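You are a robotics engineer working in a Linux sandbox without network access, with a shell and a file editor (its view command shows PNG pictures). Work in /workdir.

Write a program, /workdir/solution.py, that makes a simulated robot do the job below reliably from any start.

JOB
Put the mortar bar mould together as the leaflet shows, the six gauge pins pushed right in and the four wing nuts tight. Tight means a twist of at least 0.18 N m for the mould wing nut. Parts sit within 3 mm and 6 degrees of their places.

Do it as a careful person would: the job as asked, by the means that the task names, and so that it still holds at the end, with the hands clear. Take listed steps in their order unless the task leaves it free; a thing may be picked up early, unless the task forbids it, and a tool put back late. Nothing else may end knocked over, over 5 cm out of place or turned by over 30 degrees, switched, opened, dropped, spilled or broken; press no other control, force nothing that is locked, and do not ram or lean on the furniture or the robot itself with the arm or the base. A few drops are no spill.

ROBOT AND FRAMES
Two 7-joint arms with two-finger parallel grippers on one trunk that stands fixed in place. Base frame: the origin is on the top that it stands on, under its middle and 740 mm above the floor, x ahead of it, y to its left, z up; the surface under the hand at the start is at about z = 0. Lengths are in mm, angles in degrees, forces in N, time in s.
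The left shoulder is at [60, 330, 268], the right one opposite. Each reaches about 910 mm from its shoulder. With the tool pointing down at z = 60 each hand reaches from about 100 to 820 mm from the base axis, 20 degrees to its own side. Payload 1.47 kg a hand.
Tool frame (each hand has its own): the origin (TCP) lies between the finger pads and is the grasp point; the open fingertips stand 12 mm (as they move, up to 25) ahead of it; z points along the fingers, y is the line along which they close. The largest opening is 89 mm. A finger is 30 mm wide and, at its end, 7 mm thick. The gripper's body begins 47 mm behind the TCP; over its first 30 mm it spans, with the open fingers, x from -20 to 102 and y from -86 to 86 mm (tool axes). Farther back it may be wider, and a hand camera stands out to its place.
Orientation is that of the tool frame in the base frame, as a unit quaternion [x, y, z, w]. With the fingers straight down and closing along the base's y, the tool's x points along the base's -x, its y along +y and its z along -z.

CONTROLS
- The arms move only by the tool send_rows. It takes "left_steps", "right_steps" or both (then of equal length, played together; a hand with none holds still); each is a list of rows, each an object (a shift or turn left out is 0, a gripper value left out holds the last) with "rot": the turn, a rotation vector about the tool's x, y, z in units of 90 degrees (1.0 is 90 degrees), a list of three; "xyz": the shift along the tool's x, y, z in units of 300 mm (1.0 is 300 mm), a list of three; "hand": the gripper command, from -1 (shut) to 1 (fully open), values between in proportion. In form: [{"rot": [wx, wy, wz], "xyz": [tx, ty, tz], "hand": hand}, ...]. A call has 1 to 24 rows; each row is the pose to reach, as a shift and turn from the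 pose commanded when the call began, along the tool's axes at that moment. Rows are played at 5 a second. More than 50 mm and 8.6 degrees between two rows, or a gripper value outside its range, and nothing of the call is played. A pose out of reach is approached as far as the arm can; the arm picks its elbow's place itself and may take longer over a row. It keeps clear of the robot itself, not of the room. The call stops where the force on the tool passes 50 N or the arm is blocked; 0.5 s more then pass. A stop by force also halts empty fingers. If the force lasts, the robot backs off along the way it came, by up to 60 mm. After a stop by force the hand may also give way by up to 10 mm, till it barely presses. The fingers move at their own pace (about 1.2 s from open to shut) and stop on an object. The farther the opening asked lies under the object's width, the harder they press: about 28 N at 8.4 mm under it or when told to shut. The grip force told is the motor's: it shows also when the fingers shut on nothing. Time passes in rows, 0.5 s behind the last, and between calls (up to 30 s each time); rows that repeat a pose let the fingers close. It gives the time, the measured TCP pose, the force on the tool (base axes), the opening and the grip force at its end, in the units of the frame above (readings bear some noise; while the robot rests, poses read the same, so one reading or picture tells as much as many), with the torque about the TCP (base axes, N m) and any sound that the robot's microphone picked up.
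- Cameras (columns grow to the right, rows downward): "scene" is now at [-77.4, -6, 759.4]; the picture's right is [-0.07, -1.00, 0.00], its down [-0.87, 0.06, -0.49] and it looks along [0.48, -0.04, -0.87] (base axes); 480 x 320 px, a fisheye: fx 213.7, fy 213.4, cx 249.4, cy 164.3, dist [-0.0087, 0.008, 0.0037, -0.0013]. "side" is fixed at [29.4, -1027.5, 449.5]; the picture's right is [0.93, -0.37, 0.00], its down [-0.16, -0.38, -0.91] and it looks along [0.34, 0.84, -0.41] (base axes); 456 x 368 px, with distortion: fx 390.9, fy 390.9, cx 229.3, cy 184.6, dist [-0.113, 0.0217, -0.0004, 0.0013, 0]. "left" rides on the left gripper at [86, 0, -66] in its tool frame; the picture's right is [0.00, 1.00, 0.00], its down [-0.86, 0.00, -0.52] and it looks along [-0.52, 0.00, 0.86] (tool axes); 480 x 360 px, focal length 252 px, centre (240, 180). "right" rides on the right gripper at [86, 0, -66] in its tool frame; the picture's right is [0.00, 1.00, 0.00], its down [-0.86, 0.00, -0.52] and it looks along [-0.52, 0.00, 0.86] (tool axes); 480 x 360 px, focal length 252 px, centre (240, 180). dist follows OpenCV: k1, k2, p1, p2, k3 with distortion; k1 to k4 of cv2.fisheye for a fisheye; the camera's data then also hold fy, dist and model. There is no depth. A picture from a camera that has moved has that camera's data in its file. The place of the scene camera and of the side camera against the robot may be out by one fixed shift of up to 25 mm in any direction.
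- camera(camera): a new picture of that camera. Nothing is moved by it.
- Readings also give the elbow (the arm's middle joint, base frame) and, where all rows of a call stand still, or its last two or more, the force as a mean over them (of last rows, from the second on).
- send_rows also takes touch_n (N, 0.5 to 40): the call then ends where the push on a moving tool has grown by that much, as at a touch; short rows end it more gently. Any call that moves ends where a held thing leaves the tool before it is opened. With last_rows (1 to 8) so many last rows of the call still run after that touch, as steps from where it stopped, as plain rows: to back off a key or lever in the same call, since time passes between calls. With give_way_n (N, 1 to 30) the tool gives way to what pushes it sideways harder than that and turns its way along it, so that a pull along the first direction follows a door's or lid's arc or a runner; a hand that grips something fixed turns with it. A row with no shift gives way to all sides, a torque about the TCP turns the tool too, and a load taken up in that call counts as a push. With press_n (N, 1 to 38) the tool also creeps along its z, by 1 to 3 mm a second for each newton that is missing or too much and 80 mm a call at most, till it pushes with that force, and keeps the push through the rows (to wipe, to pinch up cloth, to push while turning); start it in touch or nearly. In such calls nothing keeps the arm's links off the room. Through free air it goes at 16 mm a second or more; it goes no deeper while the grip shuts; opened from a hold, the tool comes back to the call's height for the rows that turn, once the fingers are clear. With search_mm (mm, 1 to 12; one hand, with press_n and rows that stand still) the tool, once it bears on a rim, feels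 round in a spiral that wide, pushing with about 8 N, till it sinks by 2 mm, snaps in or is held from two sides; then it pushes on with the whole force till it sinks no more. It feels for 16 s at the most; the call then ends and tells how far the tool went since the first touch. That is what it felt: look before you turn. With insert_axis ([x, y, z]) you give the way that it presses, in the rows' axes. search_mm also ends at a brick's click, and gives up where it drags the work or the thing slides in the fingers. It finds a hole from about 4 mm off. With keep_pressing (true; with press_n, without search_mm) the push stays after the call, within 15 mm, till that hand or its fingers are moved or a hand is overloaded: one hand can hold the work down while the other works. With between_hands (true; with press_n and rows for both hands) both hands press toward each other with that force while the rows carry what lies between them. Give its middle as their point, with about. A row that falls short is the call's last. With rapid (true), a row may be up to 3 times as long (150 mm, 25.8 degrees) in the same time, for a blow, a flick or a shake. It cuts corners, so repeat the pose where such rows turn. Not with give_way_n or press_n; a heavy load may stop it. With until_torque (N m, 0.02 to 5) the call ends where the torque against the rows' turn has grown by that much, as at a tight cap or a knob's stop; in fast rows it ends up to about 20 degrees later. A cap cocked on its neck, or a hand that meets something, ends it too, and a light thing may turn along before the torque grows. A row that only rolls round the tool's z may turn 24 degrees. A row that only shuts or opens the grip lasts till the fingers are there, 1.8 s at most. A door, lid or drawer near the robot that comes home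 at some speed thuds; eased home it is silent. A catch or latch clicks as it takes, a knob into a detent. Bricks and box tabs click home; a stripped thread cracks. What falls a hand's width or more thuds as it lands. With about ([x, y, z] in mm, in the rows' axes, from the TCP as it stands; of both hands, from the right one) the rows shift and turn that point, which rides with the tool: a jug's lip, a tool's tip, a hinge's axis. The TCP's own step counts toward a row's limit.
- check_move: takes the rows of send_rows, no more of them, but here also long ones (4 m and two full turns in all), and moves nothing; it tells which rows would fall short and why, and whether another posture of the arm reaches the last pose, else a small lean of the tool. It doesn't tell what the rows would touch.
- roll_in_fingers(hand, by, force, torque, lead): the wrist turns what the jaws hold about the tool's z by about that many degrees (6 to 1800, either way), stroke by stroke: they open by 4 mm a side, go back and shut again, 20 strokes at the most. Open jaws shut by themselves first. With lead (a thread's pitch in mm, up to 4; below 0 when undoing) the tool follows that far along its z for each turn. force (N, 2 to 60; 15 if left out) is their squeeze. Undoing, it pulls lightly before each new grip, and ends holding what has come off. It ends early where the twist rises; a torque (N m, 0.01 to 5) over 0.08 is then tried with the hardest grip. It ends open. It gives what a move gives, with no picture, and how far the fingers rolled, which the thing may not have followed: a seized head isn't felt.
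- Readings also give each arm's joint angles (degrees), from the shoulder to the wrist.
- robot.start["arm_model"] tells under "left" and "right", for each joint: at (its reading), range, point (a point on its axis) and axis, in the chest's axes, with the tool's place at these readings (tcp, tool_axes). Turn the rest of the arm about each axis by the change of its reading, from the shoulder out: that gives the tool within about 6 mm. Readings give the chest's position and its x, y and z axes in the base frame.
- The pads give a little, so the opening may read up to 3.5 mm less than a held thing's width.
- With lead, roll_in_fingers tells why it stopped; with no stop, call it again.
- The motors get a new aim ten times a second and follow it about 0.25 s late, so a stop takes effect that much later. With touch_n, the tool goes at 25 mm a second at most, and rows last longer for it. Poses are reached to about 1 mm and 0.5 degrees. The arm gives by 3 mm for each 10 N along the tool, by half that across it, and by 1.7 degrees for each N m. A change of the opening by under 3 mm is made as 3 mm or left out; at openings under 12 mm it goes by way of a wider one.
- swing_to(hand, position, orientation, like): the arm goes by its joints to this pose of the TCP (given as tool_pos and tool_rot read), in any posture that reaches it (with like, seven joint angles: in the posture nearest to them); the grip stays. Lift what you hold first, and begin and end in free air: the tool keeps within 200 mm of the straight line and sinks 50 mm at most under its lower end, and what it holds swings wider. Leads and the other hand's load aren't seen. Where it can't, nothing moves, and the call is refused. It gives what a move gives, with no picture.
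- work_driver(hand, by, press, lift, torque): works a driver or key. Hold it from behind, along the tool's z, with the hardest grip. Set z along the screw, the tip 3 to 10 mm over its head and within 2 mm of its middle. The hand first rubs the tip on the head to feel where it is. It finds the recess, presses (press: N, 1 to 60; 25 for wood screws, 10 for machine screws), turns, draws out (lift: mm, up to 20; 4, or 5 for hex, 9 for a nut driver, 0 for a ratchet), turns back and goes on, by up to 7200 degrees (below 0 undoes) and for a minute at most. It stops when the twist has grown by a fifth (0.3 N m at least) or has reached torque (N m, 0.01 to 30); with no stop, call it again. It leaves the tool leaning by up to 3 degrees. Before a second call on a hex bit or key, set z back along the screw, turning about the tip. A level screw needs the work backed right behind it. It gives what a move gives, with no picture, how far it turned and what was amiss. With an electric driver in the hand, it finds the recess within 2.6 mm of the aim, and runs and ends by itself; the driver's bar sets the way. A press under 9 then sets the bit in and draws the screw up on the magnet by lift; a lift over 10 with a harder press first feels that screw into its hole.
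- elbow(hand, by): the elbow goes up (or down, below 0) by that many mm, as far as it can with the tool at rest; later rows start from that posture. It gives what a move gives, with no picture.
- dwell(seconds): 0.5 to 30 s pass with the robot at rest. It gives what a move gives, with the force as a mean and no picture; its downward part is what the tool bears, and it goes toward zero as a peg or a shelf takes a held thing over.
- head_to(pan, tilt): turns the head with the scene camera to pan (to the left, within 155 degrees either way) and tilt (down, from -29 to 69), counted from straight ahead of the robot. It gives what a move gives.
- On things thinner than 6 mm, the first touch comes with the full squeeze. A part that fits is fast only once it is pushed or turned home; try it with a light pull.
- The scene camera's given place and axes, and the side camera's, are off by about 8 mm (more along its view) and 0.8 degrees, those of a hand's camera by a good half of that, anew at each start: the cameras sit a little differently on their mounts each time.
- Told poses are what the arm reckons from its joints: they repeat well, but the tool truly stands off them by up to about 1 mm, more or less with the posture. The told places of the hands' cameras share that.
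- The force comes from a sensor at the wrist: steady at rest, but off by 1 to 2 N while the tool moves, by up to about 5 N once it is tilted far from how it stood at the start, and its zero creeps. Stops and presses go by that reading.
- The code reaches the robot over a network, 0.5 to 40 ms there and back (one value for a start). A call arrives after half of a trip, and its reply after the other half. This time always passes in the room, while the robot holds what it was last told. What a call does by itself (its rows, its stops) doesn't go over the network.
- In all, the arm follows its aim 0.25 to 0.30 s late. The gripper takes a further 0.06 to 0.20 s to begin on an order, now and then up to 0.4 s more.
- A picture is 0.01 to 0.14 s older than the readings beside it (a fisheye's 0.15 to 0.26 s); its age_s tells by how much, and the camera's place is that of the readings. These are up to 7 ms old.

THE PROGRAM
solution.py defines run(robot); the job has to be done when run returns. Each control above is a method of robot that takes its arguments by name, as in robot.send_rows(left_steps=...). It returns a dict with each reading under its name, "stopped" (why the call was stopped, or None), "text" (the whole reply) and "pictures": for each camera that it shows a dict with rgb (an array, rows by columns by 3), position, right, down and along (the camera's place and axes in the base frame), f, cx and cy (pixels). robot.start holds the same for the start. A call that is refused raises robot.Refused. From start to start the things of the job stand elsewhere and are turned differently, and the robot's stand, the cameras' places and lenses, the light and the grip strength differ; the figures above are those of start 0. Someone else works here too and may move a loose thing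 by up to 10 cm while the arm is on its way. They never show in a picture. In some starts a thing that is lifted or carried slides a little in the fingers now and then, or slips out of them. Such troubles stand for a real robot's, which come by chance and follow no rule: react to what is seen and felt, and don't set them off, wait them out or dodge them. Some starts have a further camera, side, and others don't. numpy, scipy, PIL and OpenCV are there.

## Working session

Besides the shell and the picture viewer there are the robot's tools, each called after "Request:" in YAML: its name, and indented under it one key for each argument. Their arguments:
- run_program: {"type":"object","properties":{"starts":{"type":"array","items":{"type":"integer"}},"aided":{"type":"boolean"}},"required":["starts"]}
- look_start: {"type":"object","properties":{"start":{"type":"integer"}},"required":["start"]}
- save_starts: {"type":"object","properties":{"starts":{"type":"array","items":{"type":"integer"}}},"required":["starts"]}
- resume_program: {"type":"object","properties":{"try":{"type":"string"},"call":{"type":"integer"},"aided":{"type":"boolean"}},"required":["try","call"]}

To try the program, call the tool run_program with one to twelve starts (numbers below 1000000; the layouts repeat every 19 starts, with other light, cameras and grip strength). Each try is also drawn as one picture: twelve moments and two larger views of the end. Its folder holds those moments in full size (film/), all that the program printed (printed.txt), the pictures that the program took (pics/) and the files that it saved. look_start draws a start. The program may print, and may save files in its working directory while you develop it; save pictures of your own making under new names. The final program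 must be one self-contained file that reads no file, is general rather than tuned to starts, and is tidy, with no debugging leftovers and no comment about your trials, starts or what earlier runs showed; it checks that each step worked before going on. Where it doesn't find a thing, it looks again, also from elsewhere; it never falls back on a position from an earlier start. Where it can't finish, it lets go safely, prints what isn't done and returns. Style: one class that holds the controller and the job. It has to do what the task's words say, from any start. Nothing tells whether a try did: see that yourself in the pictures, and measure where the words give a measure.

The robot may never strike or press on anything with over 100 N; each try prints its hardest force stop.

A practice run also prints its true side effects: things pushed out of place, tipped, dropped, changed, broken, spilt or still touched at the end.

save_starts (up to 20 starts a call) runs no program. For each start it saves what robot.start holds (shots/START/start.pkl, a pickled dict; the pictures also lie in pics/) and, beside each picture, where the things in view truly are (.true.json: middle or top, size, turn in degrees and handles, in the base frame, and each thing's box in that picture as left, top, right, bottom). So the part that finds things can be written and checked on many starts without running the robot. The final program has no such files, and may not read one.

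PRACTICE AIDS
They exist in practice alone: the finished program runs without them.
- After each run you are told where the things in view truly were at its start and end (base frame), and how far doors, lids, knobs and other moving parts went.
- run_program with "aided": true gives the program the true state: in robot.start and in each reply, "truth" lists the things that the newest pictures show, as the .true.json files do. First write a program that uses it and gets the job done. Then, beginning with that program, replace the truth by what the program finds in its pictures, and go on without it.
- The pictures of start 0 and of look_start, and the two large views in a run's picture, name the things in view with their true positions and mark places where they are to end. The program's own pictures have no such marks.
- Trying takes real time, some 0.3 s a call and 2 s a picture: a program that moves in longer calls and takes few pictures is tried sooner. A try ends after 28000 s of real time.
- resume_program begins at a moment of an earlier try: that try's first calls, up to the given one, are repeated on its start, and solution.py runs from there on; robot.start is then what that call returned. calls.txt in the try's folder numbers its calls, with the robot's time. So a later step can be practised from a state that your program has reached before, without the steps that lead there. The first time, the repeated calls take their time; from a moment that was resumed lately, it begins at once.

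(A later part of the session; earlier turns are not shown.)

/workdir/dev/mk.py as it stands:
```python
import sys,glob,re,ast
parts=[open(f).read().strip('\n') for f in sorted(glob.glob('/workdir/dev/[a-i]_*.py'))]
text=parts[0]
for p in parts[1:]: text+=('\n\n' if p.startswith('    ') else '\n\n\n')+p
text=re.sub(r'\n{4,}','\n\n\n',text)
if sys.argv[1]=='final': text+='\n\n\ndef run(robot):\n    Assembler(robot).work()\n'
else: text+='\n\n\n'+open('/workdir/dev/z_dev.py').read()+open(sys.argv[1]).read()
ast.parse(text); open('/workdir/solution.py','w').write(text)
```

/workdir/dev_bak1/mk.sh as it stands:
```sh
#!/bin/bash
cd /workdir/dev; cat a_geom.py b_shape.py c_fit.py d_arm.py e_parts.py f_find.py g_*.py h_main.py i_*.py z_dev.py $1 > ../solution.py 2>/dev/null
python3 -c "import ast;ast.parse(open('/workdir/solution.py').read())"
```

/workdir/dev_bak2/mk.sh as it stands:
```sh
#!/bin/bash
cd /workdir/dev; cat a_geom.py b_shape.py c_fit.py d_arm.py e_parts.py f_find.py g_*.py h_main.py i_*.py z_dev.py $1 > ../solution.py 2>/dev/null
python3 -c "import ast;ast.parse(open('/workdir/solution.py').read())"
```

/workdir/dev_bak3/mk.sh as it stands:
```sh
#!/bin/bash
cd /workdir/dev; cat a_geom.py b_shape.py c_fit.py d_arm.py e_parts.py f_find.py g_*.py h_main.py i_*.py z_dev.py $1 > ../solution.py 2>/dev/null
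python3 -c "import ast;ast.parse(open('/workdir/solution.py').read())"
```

```bash
cd /workdir/dev; wc -l *.py | tail -60; ls ../runs | tail -30; cat mk.sh
```

```text
    13 m1.py
    35 m10.py
    13 m2.py
    43 m3.py
    29 m4.py
    12 m5.py
     5 m6.py
    19 m7.py
    22 m8.py
    14 m9.py
     8 mk.py
     7 r1.py
     8 r2.py
    19 r3.py
    25 r4.py
    24 r5.py
     9 r6.py
    17 r7.py
    15 r8.py
    29 r9.py
    32 rdrop.py
     2 rf.py
    17 sheet.py
    14 t1.py
    14 t10.py
    10 t11.py
    15 t12.py
    13 t13.py
    25 t14.py
    17 t15.py
    14 t16.py
    10 t17.py
    17 t18.py
    14 t19.py
    16 t2.py
    15 t20.py
    20 t21.py
    12 t22.py
    14 t23.py
    17 t24.py
    17 t25.py
    12 t26.py
    12 t27.py
    19 t28.py
     7 t29.py
    10 t3.py
     7 t30.py
    43 t4.py
    14 t4lib.py
    19 t5.py
     9 t6.py
     6 t7.py
    12 t8.py
    12 t9.py
    19 v.py
    12 w.py
    12 w2.py
    11 x.py
    88 z_dev.py
  3770 total
040_start6
041_start10
041_start11
041_start12
041_start13
041_start4
041_start5
041_start7
041_start8
042_start10
043_start10
044_start10
045_start19
045_start20
045_start21
045_start22
045_start28
045_start33
045_start34
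045_start35
045_start36
045_start37
046_start38
046_start40
046_start41
046_start44
046_start45
046_start52
046_start55
046_start56
#!/bin/bash
cd /workdir/dev; python3 mk.py $1
```

```bash
cd /workdir/dev; cat a_geom.py b_shape.py c_fit.py e_parts.py
```

```text
"""Assemble the mortar bar mould: end plates, walls, gauge pins and wing nuts, in the leaflet's order."""
import copy
import itertools
from types import SimpleNamespace as Bag

import cv2
import numpy as np
from scipy import ndimage
from scipy.spatial.transform import Rotation

# ---------------------------------------------------------------- frames (4 x 4, mm and degrees)

UP = np.array([0.0, 0.0, 1.0])


def unit(v):
    v = np.asarray(v, float)
    return v / np.maximum(np.linalg.norm(v, axis=-1, keepdims=True), 1e-9)


def wrap(angle, period=360.0):
    return (angle + period / 2) % period - period / 2


def frame(origin=(0, 0, 0), axes=None):
    t = np.eye(4)
    t[:3, 3] = origin
    if axes is not None:
        t[:3, :3] = axes
    return t


def shift(x=0.0, y=0.0, z=0.0):
    return frame((x, y, z))


def turn(x=0.0, y=0.0, z=0.0):
    """The frame turned by a rotation vector."""
    return frame(axes=cv2.Rodrigues(np.radians([float(x), float(y), float(z)]))[0])


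def nudge(v):
    """A small shift and turn, given as six numbers."""
    return shift(*v[:3]) @ turn(*v[3:])


def flat(x, y, yaw, z=0.0):
    return shift(x, y, z) @ turn(z=yaw)


def inv(t):
    return frame(-t[:3, :3].T @ t[:3, 3], t[:3, :3].T)


def carry(t, points):
    return np.asarray(points, float) @ t[:3, :3].T + t[:3, 3]


def rotvec(t):
    return Rotation.from_matrix(t[:3, :3]).as_rotvec(degrees=True)


def heading(t):
    return float(np.degrees(np.arctan2(t[1, 0], t[0, 0])))


def gap(a, b):
    return float(np.linalg.norm(a[:3, 3] - b[:3, 3]))


def swing_angle(a, b):
    return float(np.linalg.norm(rotvec(inv(a) @ b)))


def blend(a, b, share):
    t = a @ turn(*(share * rotvec(inv(a) @ b)))
    t[:3, 3] = a[:3, 3] + share * (b[:3, 3] - a[:3, 3])
    return t


DOWN = turn(x=180)

# ---------------------------------------------------------------- shapes: edges to look for, solids that hide them

def shape(lines=(), solids=(), rods=(), step=3.0, least=1):
    """lines: straight edges; solids: convex bodies as planes; rods: (end, end, radius) with an outline."""
    points, tangents = [], []
    for a, b in lines:
        a, b = np.array(a, float), np.array(b, float)
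        length = np.linalg.norm(b - a)
        n = int(round(max(1, length / step, min(least, length))))
        points.append(a + np.outer((np.arange(n) + 0.5) / n, b - a))
        tangents.append(np.tile(unit(b - a), (n, 1)))
    return Bag(points=np.vstack(points), tangents=np.vstack(tangents), solids=list(solids), rods=list(rods), step=step)


def loop(corners):
    return list(zip(corners, np.roll(corners, -1, axis=0)))


def ngon(radius, n, phase=0.0):
    a = np.radians(phase) + 2 * np.pi * np.arange(n) / n
    return radius * np.column_stack([np.cos(a), np.sin(a)])


def rect(x0, x1, y0, y1):
    return np.array([(x0, y0), (x1, y0), (x1, y1), (x0, y1)], float)


def lift(outline, z, t=np.eye(4)):
    return carry(t, np.column_stack([outline, np.full(len(outline), z)]))


def prism_lines(outline, z0, z1, t=np.eye(4)):
    low, high = lift(outline, z0, t), lift(outline, z1, t)
    return loop(low) + loop(high) + list(zip(low, high))


def prism_solid(outline, z0, z1, t=np.eye(4)):
    """The planes (inside: n.p + d < 0) of a convex, anticlockwise outline drawn out along z."""
    side = np.roll(outline, -1, axis=0) - outline
    normals = unit(np.column_stack([side[:, 1], -side[:, 0], np.zeros(len(side))]))
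    planes = np.column_stack([normals, -np.sum(normals[:, :2] * outline, axis=1)])
    return np.vstack([planes, (0, 0, 1, -z1), (0, 0, -1, z0)]) @ inv(t)


def placed_solids(body, t):
    back = inv(t)
    return [planes @ back for planes in body.solids]


def hidden(points, eye, solids, margin=-0.25):
    """Which points have one of the solids (grown by margin) between them and the eye."""
    result = np.zeros(len(points), bool)
    for planes in solids:
        start = points @ planes[:, :3].T + planes[:, 3] - margin
        rate = (eye - points) @ planes[:, :3].T
        cut = -start / np.where(np.abs(rate) < 1e-9, 1e-9, rate)
        enter = np.where(rate < 0, cut, 0.0).max(axis=1)
        leave = np.where(rate >= 0, cut, 1.0).min(axis=1)
        result |= np.maximum(enter, 0.0) < np.minimum(leave, 1.0)
    return result


def outline_samples(body, eye):
    """The body's edge points and directions, with the outlines of its rods as seen from eye."""
    points, tangents = [body.points], [body.tangents]
    for a, b, radius in body.rods:
        a, b = np.array(a, float), np.array(b, float)
        n = max(2, int(round(np.linalg.norm(b - a) / body.step)))
        axis = a + np.outer((np.arange(n) + 0.5) / n, b - a)
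        side = unit(np.cross(b - a, eye - a)) * radius
        points += [axis + side, axis - side]
        tangents.append(np.tile(unit(b - a), (2 * n, 1)))
    return np.vstack(points), np.vstack(tangents)

# ---------------------------------------------------------------- pictures and fitting shapes to them

def project(view, points, camera=None):
    local = carry(inv(view.camera if camera is None else camera), points)
    depth = np.maximum(local[..., 2:], 1e-3)
    if view.dist is None:
        return local[..., :2] / depth * view.f + view.centre
    radius = np.maximum(np.linalg.norm(local[..., :2], axis=-1, keepdims=True), 1e-9)
    angle = np.arctan2(radius, local[..., 2:])
    bent = angle * (1 + sum(k * angle ** (2 * i + 2) for i, k in enumerate(view.dist)))
    return local[..., :2] / radius * bent * view.f + view.centre


def on_plane(view, pixels, z):
    """Where the rays of a hand camera's pixels meet a level plane."""
    pixels = np.asarray(pixels, float)
    rays = np.concatenate([(pixels - view.centre) / view.f, np.ones(pixels.shape[:-1] + (1,))], axis=-1)
    rays = rays @ view.camera[:3, :3].T
    return view.camera[:3, 3] + rays * (z - view.camera[2, 3]) / np.minimum(rays[..., 2:], -1e-3)


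def sample(image, pixels, border=cv2.BORDER_REPLICATE):
    """Bilinear values of an image at an array of pixel places."""
    places = np.clip(pixels, -999, 9999).astype(np.float32).reshape(-1, 2)
    count = len(places)
    places = np.vstack([places, np.zeros((-count % 256 or 256 * (count == 0), 2), np.float32)])
    values = cv2.remap(image, places.reshape(-1, 256, 2), None, cv2.INTER_LINEAR, borderMode=border)
    return values.reshape((-1,) + image.shape[2:])[:count].reshape(pixels.shape[:-1] + image.shape[2:])


def seen_edges(view, body, local, blockers=(), own=False):
    """The edge samples of a body at local (in the camera's frame) that nothing hides."""
    eye = inv(local)[:3, 3]
    points, tangents = outline_samples(body, eye)
    keep = ~hidden(points, eye, body.solids) & (carry(local, points)[:, 2] > 15)
    keep &= ~hidden(carry(local, points), np.zeros(3), blockers, margin=0.6)
    pixels = project(view, carry(local, points), np.eye(4))
    along = project(view, carry(local, points + tangents), np.eye(4)) - pixels
    keep &= np.all((pixels > 2) & (pixels < np.array(view.image.shape[1::-1]) - 3), axis=1)
    keep &= np.linalg.norm(along, axis=1) > 0.25 * view.f[0] / np.maximum(carry(local, points)[:, 2], 1)
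    if not own:
        keep &= sample(view.free, pixels) > 0.99
    along = unit(along[keep])
    return Bag(points=points[keep], pixels=pixels[keep], along=along, tangents=tangents[keep],
               across=along[:, ::-1] * (1, -1))


def find_edges(view, edges, reach):
    """For each edge sample: how far across it the picture's edge lies (px), and that edge's contrast."""
    offsets = np.arange(-reach - 1, reach + 1.01, 0.5)
    places = edges.pixels[:, None] + offsets[None, :, None] * edges.across[:, None]
    profile = sum(sample(view.image, places + k * edges.along[:, None]) for k in (-1, 0, 1)) / 3
    slope = np.linalg.norm(profile[:, 2:] - profile[:, :-2], axis=2) / np.sqrt(3)
    offsets = offsets[1:-1]
    left, middle, right = slope[:, :-2], slope[:, 1:-1], slope[:, 2:]
    merit = np.where((middle >= left) & (middle > right), np.sqrt(middle), 0.0)
    merit *= np.exp(-0.5 * (offsets[1:-1] / (0.7 * reach)) ** 2)
    best = merit.argmax(axis=1)
    rows = np.arange(len(best))
    a, b, c = left[rows, best], middle[rows, best], right[rows, best]
    found = offsets[1:-1][best] + 0.25 * np.clip((a - c) / np.minimum(a - 2 * b + c, -1e-6), -1, 1)
    return found, np.where(merit[rows, best] > 0, b, 0.0)


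def fit(layout, spread, reaches=(6, 4, 3, 2, 1.5)):
    """Find the numbers x (near 0, within about spread) that lay shapes onto the edges in pictures.

    layout(x) lists (view, shape, its frame as seen from the camera, solids in the way, is it the hand itself).
    """
    spread = np.asarray(spread, float)
    x = np.zeros(len(spread))
    for reach in reaches:
        items = layout(x)
        moved = [layout(x + 0.02 * step) for step in np.eye(len(x))]
        jacobian, miss, weight = [], [], []
        for i, (view, body, local, blockers, own) in enumerate(items):
            edges = seen_edges(view, body, local, blockers, own)
            found, contrast = find_edges(view, edges, reach)
            columns = [project(view, carry(m[i][2], edges.points), np.eye(4)) - edges.pixels for m in moved]
            jacobian.append(np.sum(np.array(columns) * edges.across, axis=2).T / 0.02)
            miss.append(found)
            weight.append(np.clip((contrast - 1.5) / 6, 0, 1))
        jacobian, miss, weight = np.vstack(jacobian), np.concatenate(miss), np.concatenate(weight)
        step = np.zeros(len(x))
        for scale in (1.0, 0.6, 0.4, 0.3):
            w = weight / (1 + ((miss - jacobian @ step) / (scale * reach)) ** 2) ** 2
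            normal = jacobian.T @ (jacobian * w[:, None]) + np.diag(1 / spread ** 2)
            step = np.linalg.solve(normal, jacobian.T @ (w * miss) - x / spread ** 2)
        x = x + step
    support = float(np.sum(weight * (np.abs(miss - jacobian @ step) < 0.9)))
    return Bag(x=x, count=len(miss), evidence=support - 0.4 * len(miss), score=support / max(len(miss), 10))

# ---------------------------------------------------------------- the parts
# base: origin under its middle, end plates run along y.  bars: origin under the middle, x along them,
# a plate's grooves face +y.  pin: origin on its axis at the head's shoulder, x to the tip.
# nut: origin under the hub, z along the thread, x along the wings.

BASE_TOP, BAR_HEIGHT, STUD_TOP = 12.0, 40.0, 65.0
MOULD_TOP = BASE_TOP + BAR_HEIGHT
STUDS = [(x, y) for x in (-86.0, 86.0) for y in (-91.0, 91.0)]
GROOVES = (-75.0, -25.0, 25.0, 75.0)
PIN_HOLES = (-50.0, 0.0, 50.0)
HALF = {'plate': (100.0, 6.0), 'wall': (82.5, 5.0)}
COUNT = {'plate': 2, 'wall': 4, 'pin': 6, 'nut': 4}
PIN_LYING = shift(z=7)
NUT_LYING = shift(y=10.5, z=6) @ turn(x=90)
NUT_UPTURNED = shift(z=21) @ turn(x=180)
NUT_ROLLS = [turn(z=roll) for roll in (0, -7, 7, -14, 14)]
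NUT_NOD = shift(0, -6, 11) @ turn(x=23) @ shift(0, 6, -11)
PLACES = {
    'plate': [flat(-86, 0, -90, BASE_TOP), flat(86, 0, 90, BASE_TOP)],
    'wall': [flat(0, y, 0, BASE_TOP) for y in GROOVES],
    'pin': [flat(x, y, 180 * (x > 0), BASE_TOP + 20) for x in (-92, 92) for y in PIN_HOLES],
    'nut': [flat(x, y, 0, MOULD_TOP) for x, y in STUDS],
}


def block(x0, x1, y0, y1, z0, z1):
    return prism_solid(rect(x0, x1, y0, y1), z0, z1)


def base_shape():
    slab = rect(-101.7, 101.7, -107.7, 107.7)
    rods = [((x, y, BASE_TOP + 3), (x, y, STUD_TOP - 2), 2.9) for x, y in STUDS]
    body = shape(prism_lines(slab, 0.4, BASE_TOP - 0.4), [prism_solid(slab, 0.4, BASE_TOP - 0.4)], rods, step=4.0)
    body.solids += [prism_solid(ngon(2.9, 6) + stud, BASE_TOP, STUD_TOP) for stud in STUDS]
    return body


def plate_shape(step=2.5, least=1):
    cuts = [x + side * 5.4 for x in GROOVES for side in (-1, 1)]
    outline = [(-99.9, -5.95), (99.9, -5.95), (99.9, 5.95)]
    for x in GROOVES[::-1]:
        outline += [(x + 5.4, 5.95), (x + 5.4, 3), (x - 5.4, 3), (x - 5.4, 5.95)]
    lines = prism_lines(np.array(outline + [(-99.9, 5.95)]), 0.1, 39.9)
    ends = [-99.9] + cuts + [99.9]
    solids = [block(-99.9, 99.9, -5.95, 3, 0.1, 39.9)]
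    solids += [block(a, b, -5.95, 5.95, 0.1, 39.9) for a, b in zip(ends[::2], ends[1::2])]
    for x in (-91, 91):
        lines += loop(lift(ngon(3.5, 14) + (x, 0), 39.9))
    for x, y in itertools.product(PIN_HOLES, (-5.95, 5.95)):
        lines += loop(lift(ngon(3.1, 14), 0, shift(x, y, 20) @ turn(x=90)))
    return shape(lines, solids, step=step, least=least)


def wall_shape(step=2.0, least=1):
    outline = rect(-82.4, 82.4, -4.9, 4.9)
    return shape(prism_lines(outline, 0.1, 39.9), [prism_solid(outline, 0.1, 39.9)], step=step, least=least)


def pin_shape():
    along = turn(y=90)
    head = ngon(8.0, 6, 30)
    body = shape(prism_lines(0.98 * head, -15.8, -0.4, along) + loop(lift(ngon(1.8, 8), 23.8, along)),
                 [prism_solid(0.98 * head, -15.8, -0.4, along), prism_solid(ngon(2.9, 8), 0, 22, along)],
                 [((1, 0, 0), (21, 0, 0), 2.95)], step=1.2)
    body.brass = [np.vstack([lift(head, z, along) for z in (-16, 0)])]
    return body


def nut_shape():
    wing = np.array([(5.3, 2), (8, 2), (17.4, 11), (18, 17), (16.4, 20.2), (13, 21), (10.4, 19), (5.3, 11)])
    hub = ngon(6.0, 18)
    sides = [turn(x=90), turn(z=180) @ turn(x=90)]
    lines = loop(lift(hub, 0)) + loop(lift(hub, 11)) + loop(lift(ngon(3.0, 12), 11))
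    for side, z in itertools.product(sides, (-1.5, 1.5)):
        lines += loop(lift(wing, z, side))[:-1]
    body = shape(lines, [prism_solid(hub, 0, 11)] + [prism_solid(wing, -1.5, 1.5, side) for side in sides],
                 [((0, 0, 0.5), (0, 0, 10.5), 6.0)], step=1.2)
    body.brass = [np.vstack([lift(hub, z) for z in (0, 11)])]
    body.brass += [np.vstack([lift(wing, z, side) for z in (-1.5, 1.5)]) for side in sides]
    return body


SHAPES = {'base': base_shape(), 'plate': plate_shape(), 'wall': wall_shape(), 'pin': pin_shape(), 'nut': nut_shape()}
WALL_TOP = shape([((-78, y, 39.9), (78, y, 39.9)) for y in (-4.9, 4.9)], SHAPES['wall'].solids, step=5.0)
CLOSE_SHAPES = dict(SHAPES, plate=plate_shape(4.0, 8), wall=wall_shape(4.0, 14))
BOXES = {'plate': (-100, 100, -6, 6, 0, 40), 'wall': (-82.5, 82.5, -5, 5, 0, 40),
         'pin': (-16, 24, -8, 8, -7, 7), 'nut': (-18, 18, -6, 6, 0, 21)}


def middle(kind, pose):
    return carry(pose, np.reshape(BOXES[kind], (3, 2)).mean(axis=1))


def wall_place(plates, i):
    """Where a wall stands on the base, going by the grooves of the end plates."""
    a, b = (carry(plate, (sign * GROOVES[i], 3, 0)) for plate, sign in zip(plates, (-1, 1)))
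    return flat(*(a + b)[:2] / 2, np.degrees(np.arctan2(b[1] - a[1], b[0] - a[0])), BASE_TOP)


def is_lying(kind, pose):
    return kind == 'nut' and abs(pose[2, 2]) < 0.5


def box_solid(box, pose):
    return block(*box) @ inv(pose)


def joined(bodies):
    """One shape made of (shape, frame) pairs."""
    return Bag(points=np.vstack([carry(t, b.points) for b, t in bodies]), step=4.0,
               tangents=np.vstack([b.tangents @ t[:3, :3].T for b, t in bodies]),
               solids=[planes for b, t in bodies for planes in placed_solids(b, t)],
               rods=[(carry(t, p), carry(t, q), r) for b, t in bodies for p, q, r in b.rods])


# The workplace, in the frame of the leaflet's foot: the leaflet leans in front of the bench's back wall.
LEAFLET_FACE = turn(y=-60)
LEAFLET_SIDE = np.array([(-3.0, 0), (200, 0), (200, 268), (150, 268)])
LEAFLET_SHEET = shape(loop(lift(rect(0, 300, -210, 210), 0, LEAFLET_FACE)), step=4.0)
BENCH = rect(-600, 190, -630, 630)
BENCH_TOP = np.array([[0.0, 0, 1, 0]])
WALLS = [np.array([[-1.0, 0, 0, 222], [0, 0, 1, -475]]), np.array([[-1.0, 0, 0, 250]]), np.array([[0.0, 1, 0, 780]])]


# ---------------------------------------------------------------- the gripper, and the robot's fixed parts

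CAMERA_MOUNT = shift(86.1, 0, -65.5) @ turn(y=-31.12) @ turn(z=90)
SHOULDERS = [(60.0, 330.0), (60.0, -330.0)]
PEDESTALS = [planes for xy in SHOULDERS
             for planes in (prism_solid(ngon(82, 12) + xy, 0, 215), prism_solid(ngon(94, 12) + xy, 0, 90))]
POLE = [prism_solid(ngon(54, 8), 0, 82), block(-95, 82, -26, 26, 78, 116),
        prism_solid(ngon(27, 8), 0, 760, shift(-5, 0, 100) @ turn(y=-15)), block(-200, -45, -70, 70, 690, 850)]
BEHIND = np.array([[1.0, 0, 0, 45]])
STAND = [np.vstack([lift(ngon(radius, 12) + xy, z) for z in (0, top)])
         for xy in SHOULDERS for radius, top in ((72, 14), (56, 215))]
STAND += [np.vstack([lift(rect(-42, 60, y - 28, y + 28), z) for z in (0, 52)]) for y in (330, -330)]
STAND += [np.vstack([lift(ngon(56, 12), z) for z in (0, 82)]),
          np.vstack([lift(rect(-95, 84, -28, 28), z) for z in (76, 118)]),
          np.vstack([lift(ngon(30, 12), z, shift(-5, 0, 100) @ turn(y=-15)) for z in (0, 560)])]


def fingertip(width):
    """How far the fingertips stand ahead of the TCP at an opening."""
    return 24.8 - 55 + np.sqrt(55 ** 2 - ((width - 18) / 2) ** 2)


def finger_shape(width):
    """The stretches of the fingers' outline that the hand camera sees clearly."""
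    tip, lines = fingertip(width), []
    for s in (1, -1):
        inner, outer = s * width / 2, s * (width / 2 + 6.9)
        lines += [((-11, inner, tip - 0.6), (11, inner, tip - 0.6)),
                  ((-15.1, inner, tip - 36), (-15.1, inner, tip - 6)),
                  ((15.1, outer, tip - 19), (15.1, outer, tip - 4)),
                  ((15.1, inner + s * 3.2, tip - 1.5), (15.1, inner + s * 6.2, tip - 1.5))]
    return shape(lines, step=1.0)


def finger_boxes(width):
    """Boxes (x0, x1, y0, y1, z0, z1) round the pads, their ribs and their hinges."""
    tip, y = fingertip(width), width / 2
    boxes = [(-15.2, 15.2, y, y + 7, tip - 41, tip), (-11, 11, y + 5, y + 14, tip - 48, tip - 19),
             (-17, 19, y + 1, y + 22, tip - 70, tip - 41), (-17, 19, y + 8, y + 45, tip - 90, tip - 56)]
    return boxes + [(x0, x1, -y1, -y0, z0, z1) for x0, x1, y0, y1, z0, z1 in boxes]


def box_corners(box):
    return np.array(list(itertools.product(box[0:2], box[2:4], box[4:6])), float)


def hand_spheres(width):
    """Rows of (x, y, z, radius) in the tool's frame that fill the gripper and the wrist."""
    tip, y = fingertip(width), width / 2
    half = [(x, y + 3.5, tip - z, 3.5) for x in (-12.2, -4, 4, 12.2) for z in (3, 12, 22, 33)]
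    half += [(x, y + v, tip - 1.2, 1.2) for x in (-14, 14) for v in (1.2, 5.8)]
    half += [(0, y + 7, tip - 26, 7), (-6, y + 10, tip - 50, 12), (6, y + 10, tip - 50, 12),
             (0, y + 26, tip - 68, 17), (0, 30, -70, 23), (0, 16, -110, 37)]
    spheres = half + [(x, -v, z, r) for x, v, z, r in half]
    spheres += [(0, 0, -68, 23), (86, 0, -68, 19), (60, 0, -90, 12), (-40, 0, -84, 20), (-40, 0, -106, 20)]
    return np.array(spheres + [(0, 0, z, 42) for z in (-155, -200, -245)], float)


def load_spheres(kind, grip):
    """The same for a part that is held at grip (its frame in the tool's frame)."""
    if kind in HALF:
        length, radius = HALF[kind]
        rows = [(x, 0, z, radius) for x in np.linspace(radius - length, length - radius, 9) for z in (radius, 34)]
    elif kind == 'pin':
        rows = [(-8, 0, 0, 7), (8, 0, 0, 3), (21, 0, 0, 3)]
    else:
        rows = [(0, 0, 6, 6), (-14, 0, 16, 4), (14, 0, 16, 4)]
    rows = np.array(rows, float)
    return np.column_stack([carry(grip, rows[:, :3]), rows[:, 3]])



def overlap(a, b):
    """Whether two sightings are of the same spot, so that only one of them can be right."""
    for one, other in ((a, b), (b, a)):
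        inside = carry(inv(one.pose), middle(other.kind, other.pose))
        box = np.reshape(BOXES[one.kind], (3, 2))
        if np.all((inside > box[:, 0] - 14) & (inside < box[:, 1] + 14)):
            return True
    return False
```

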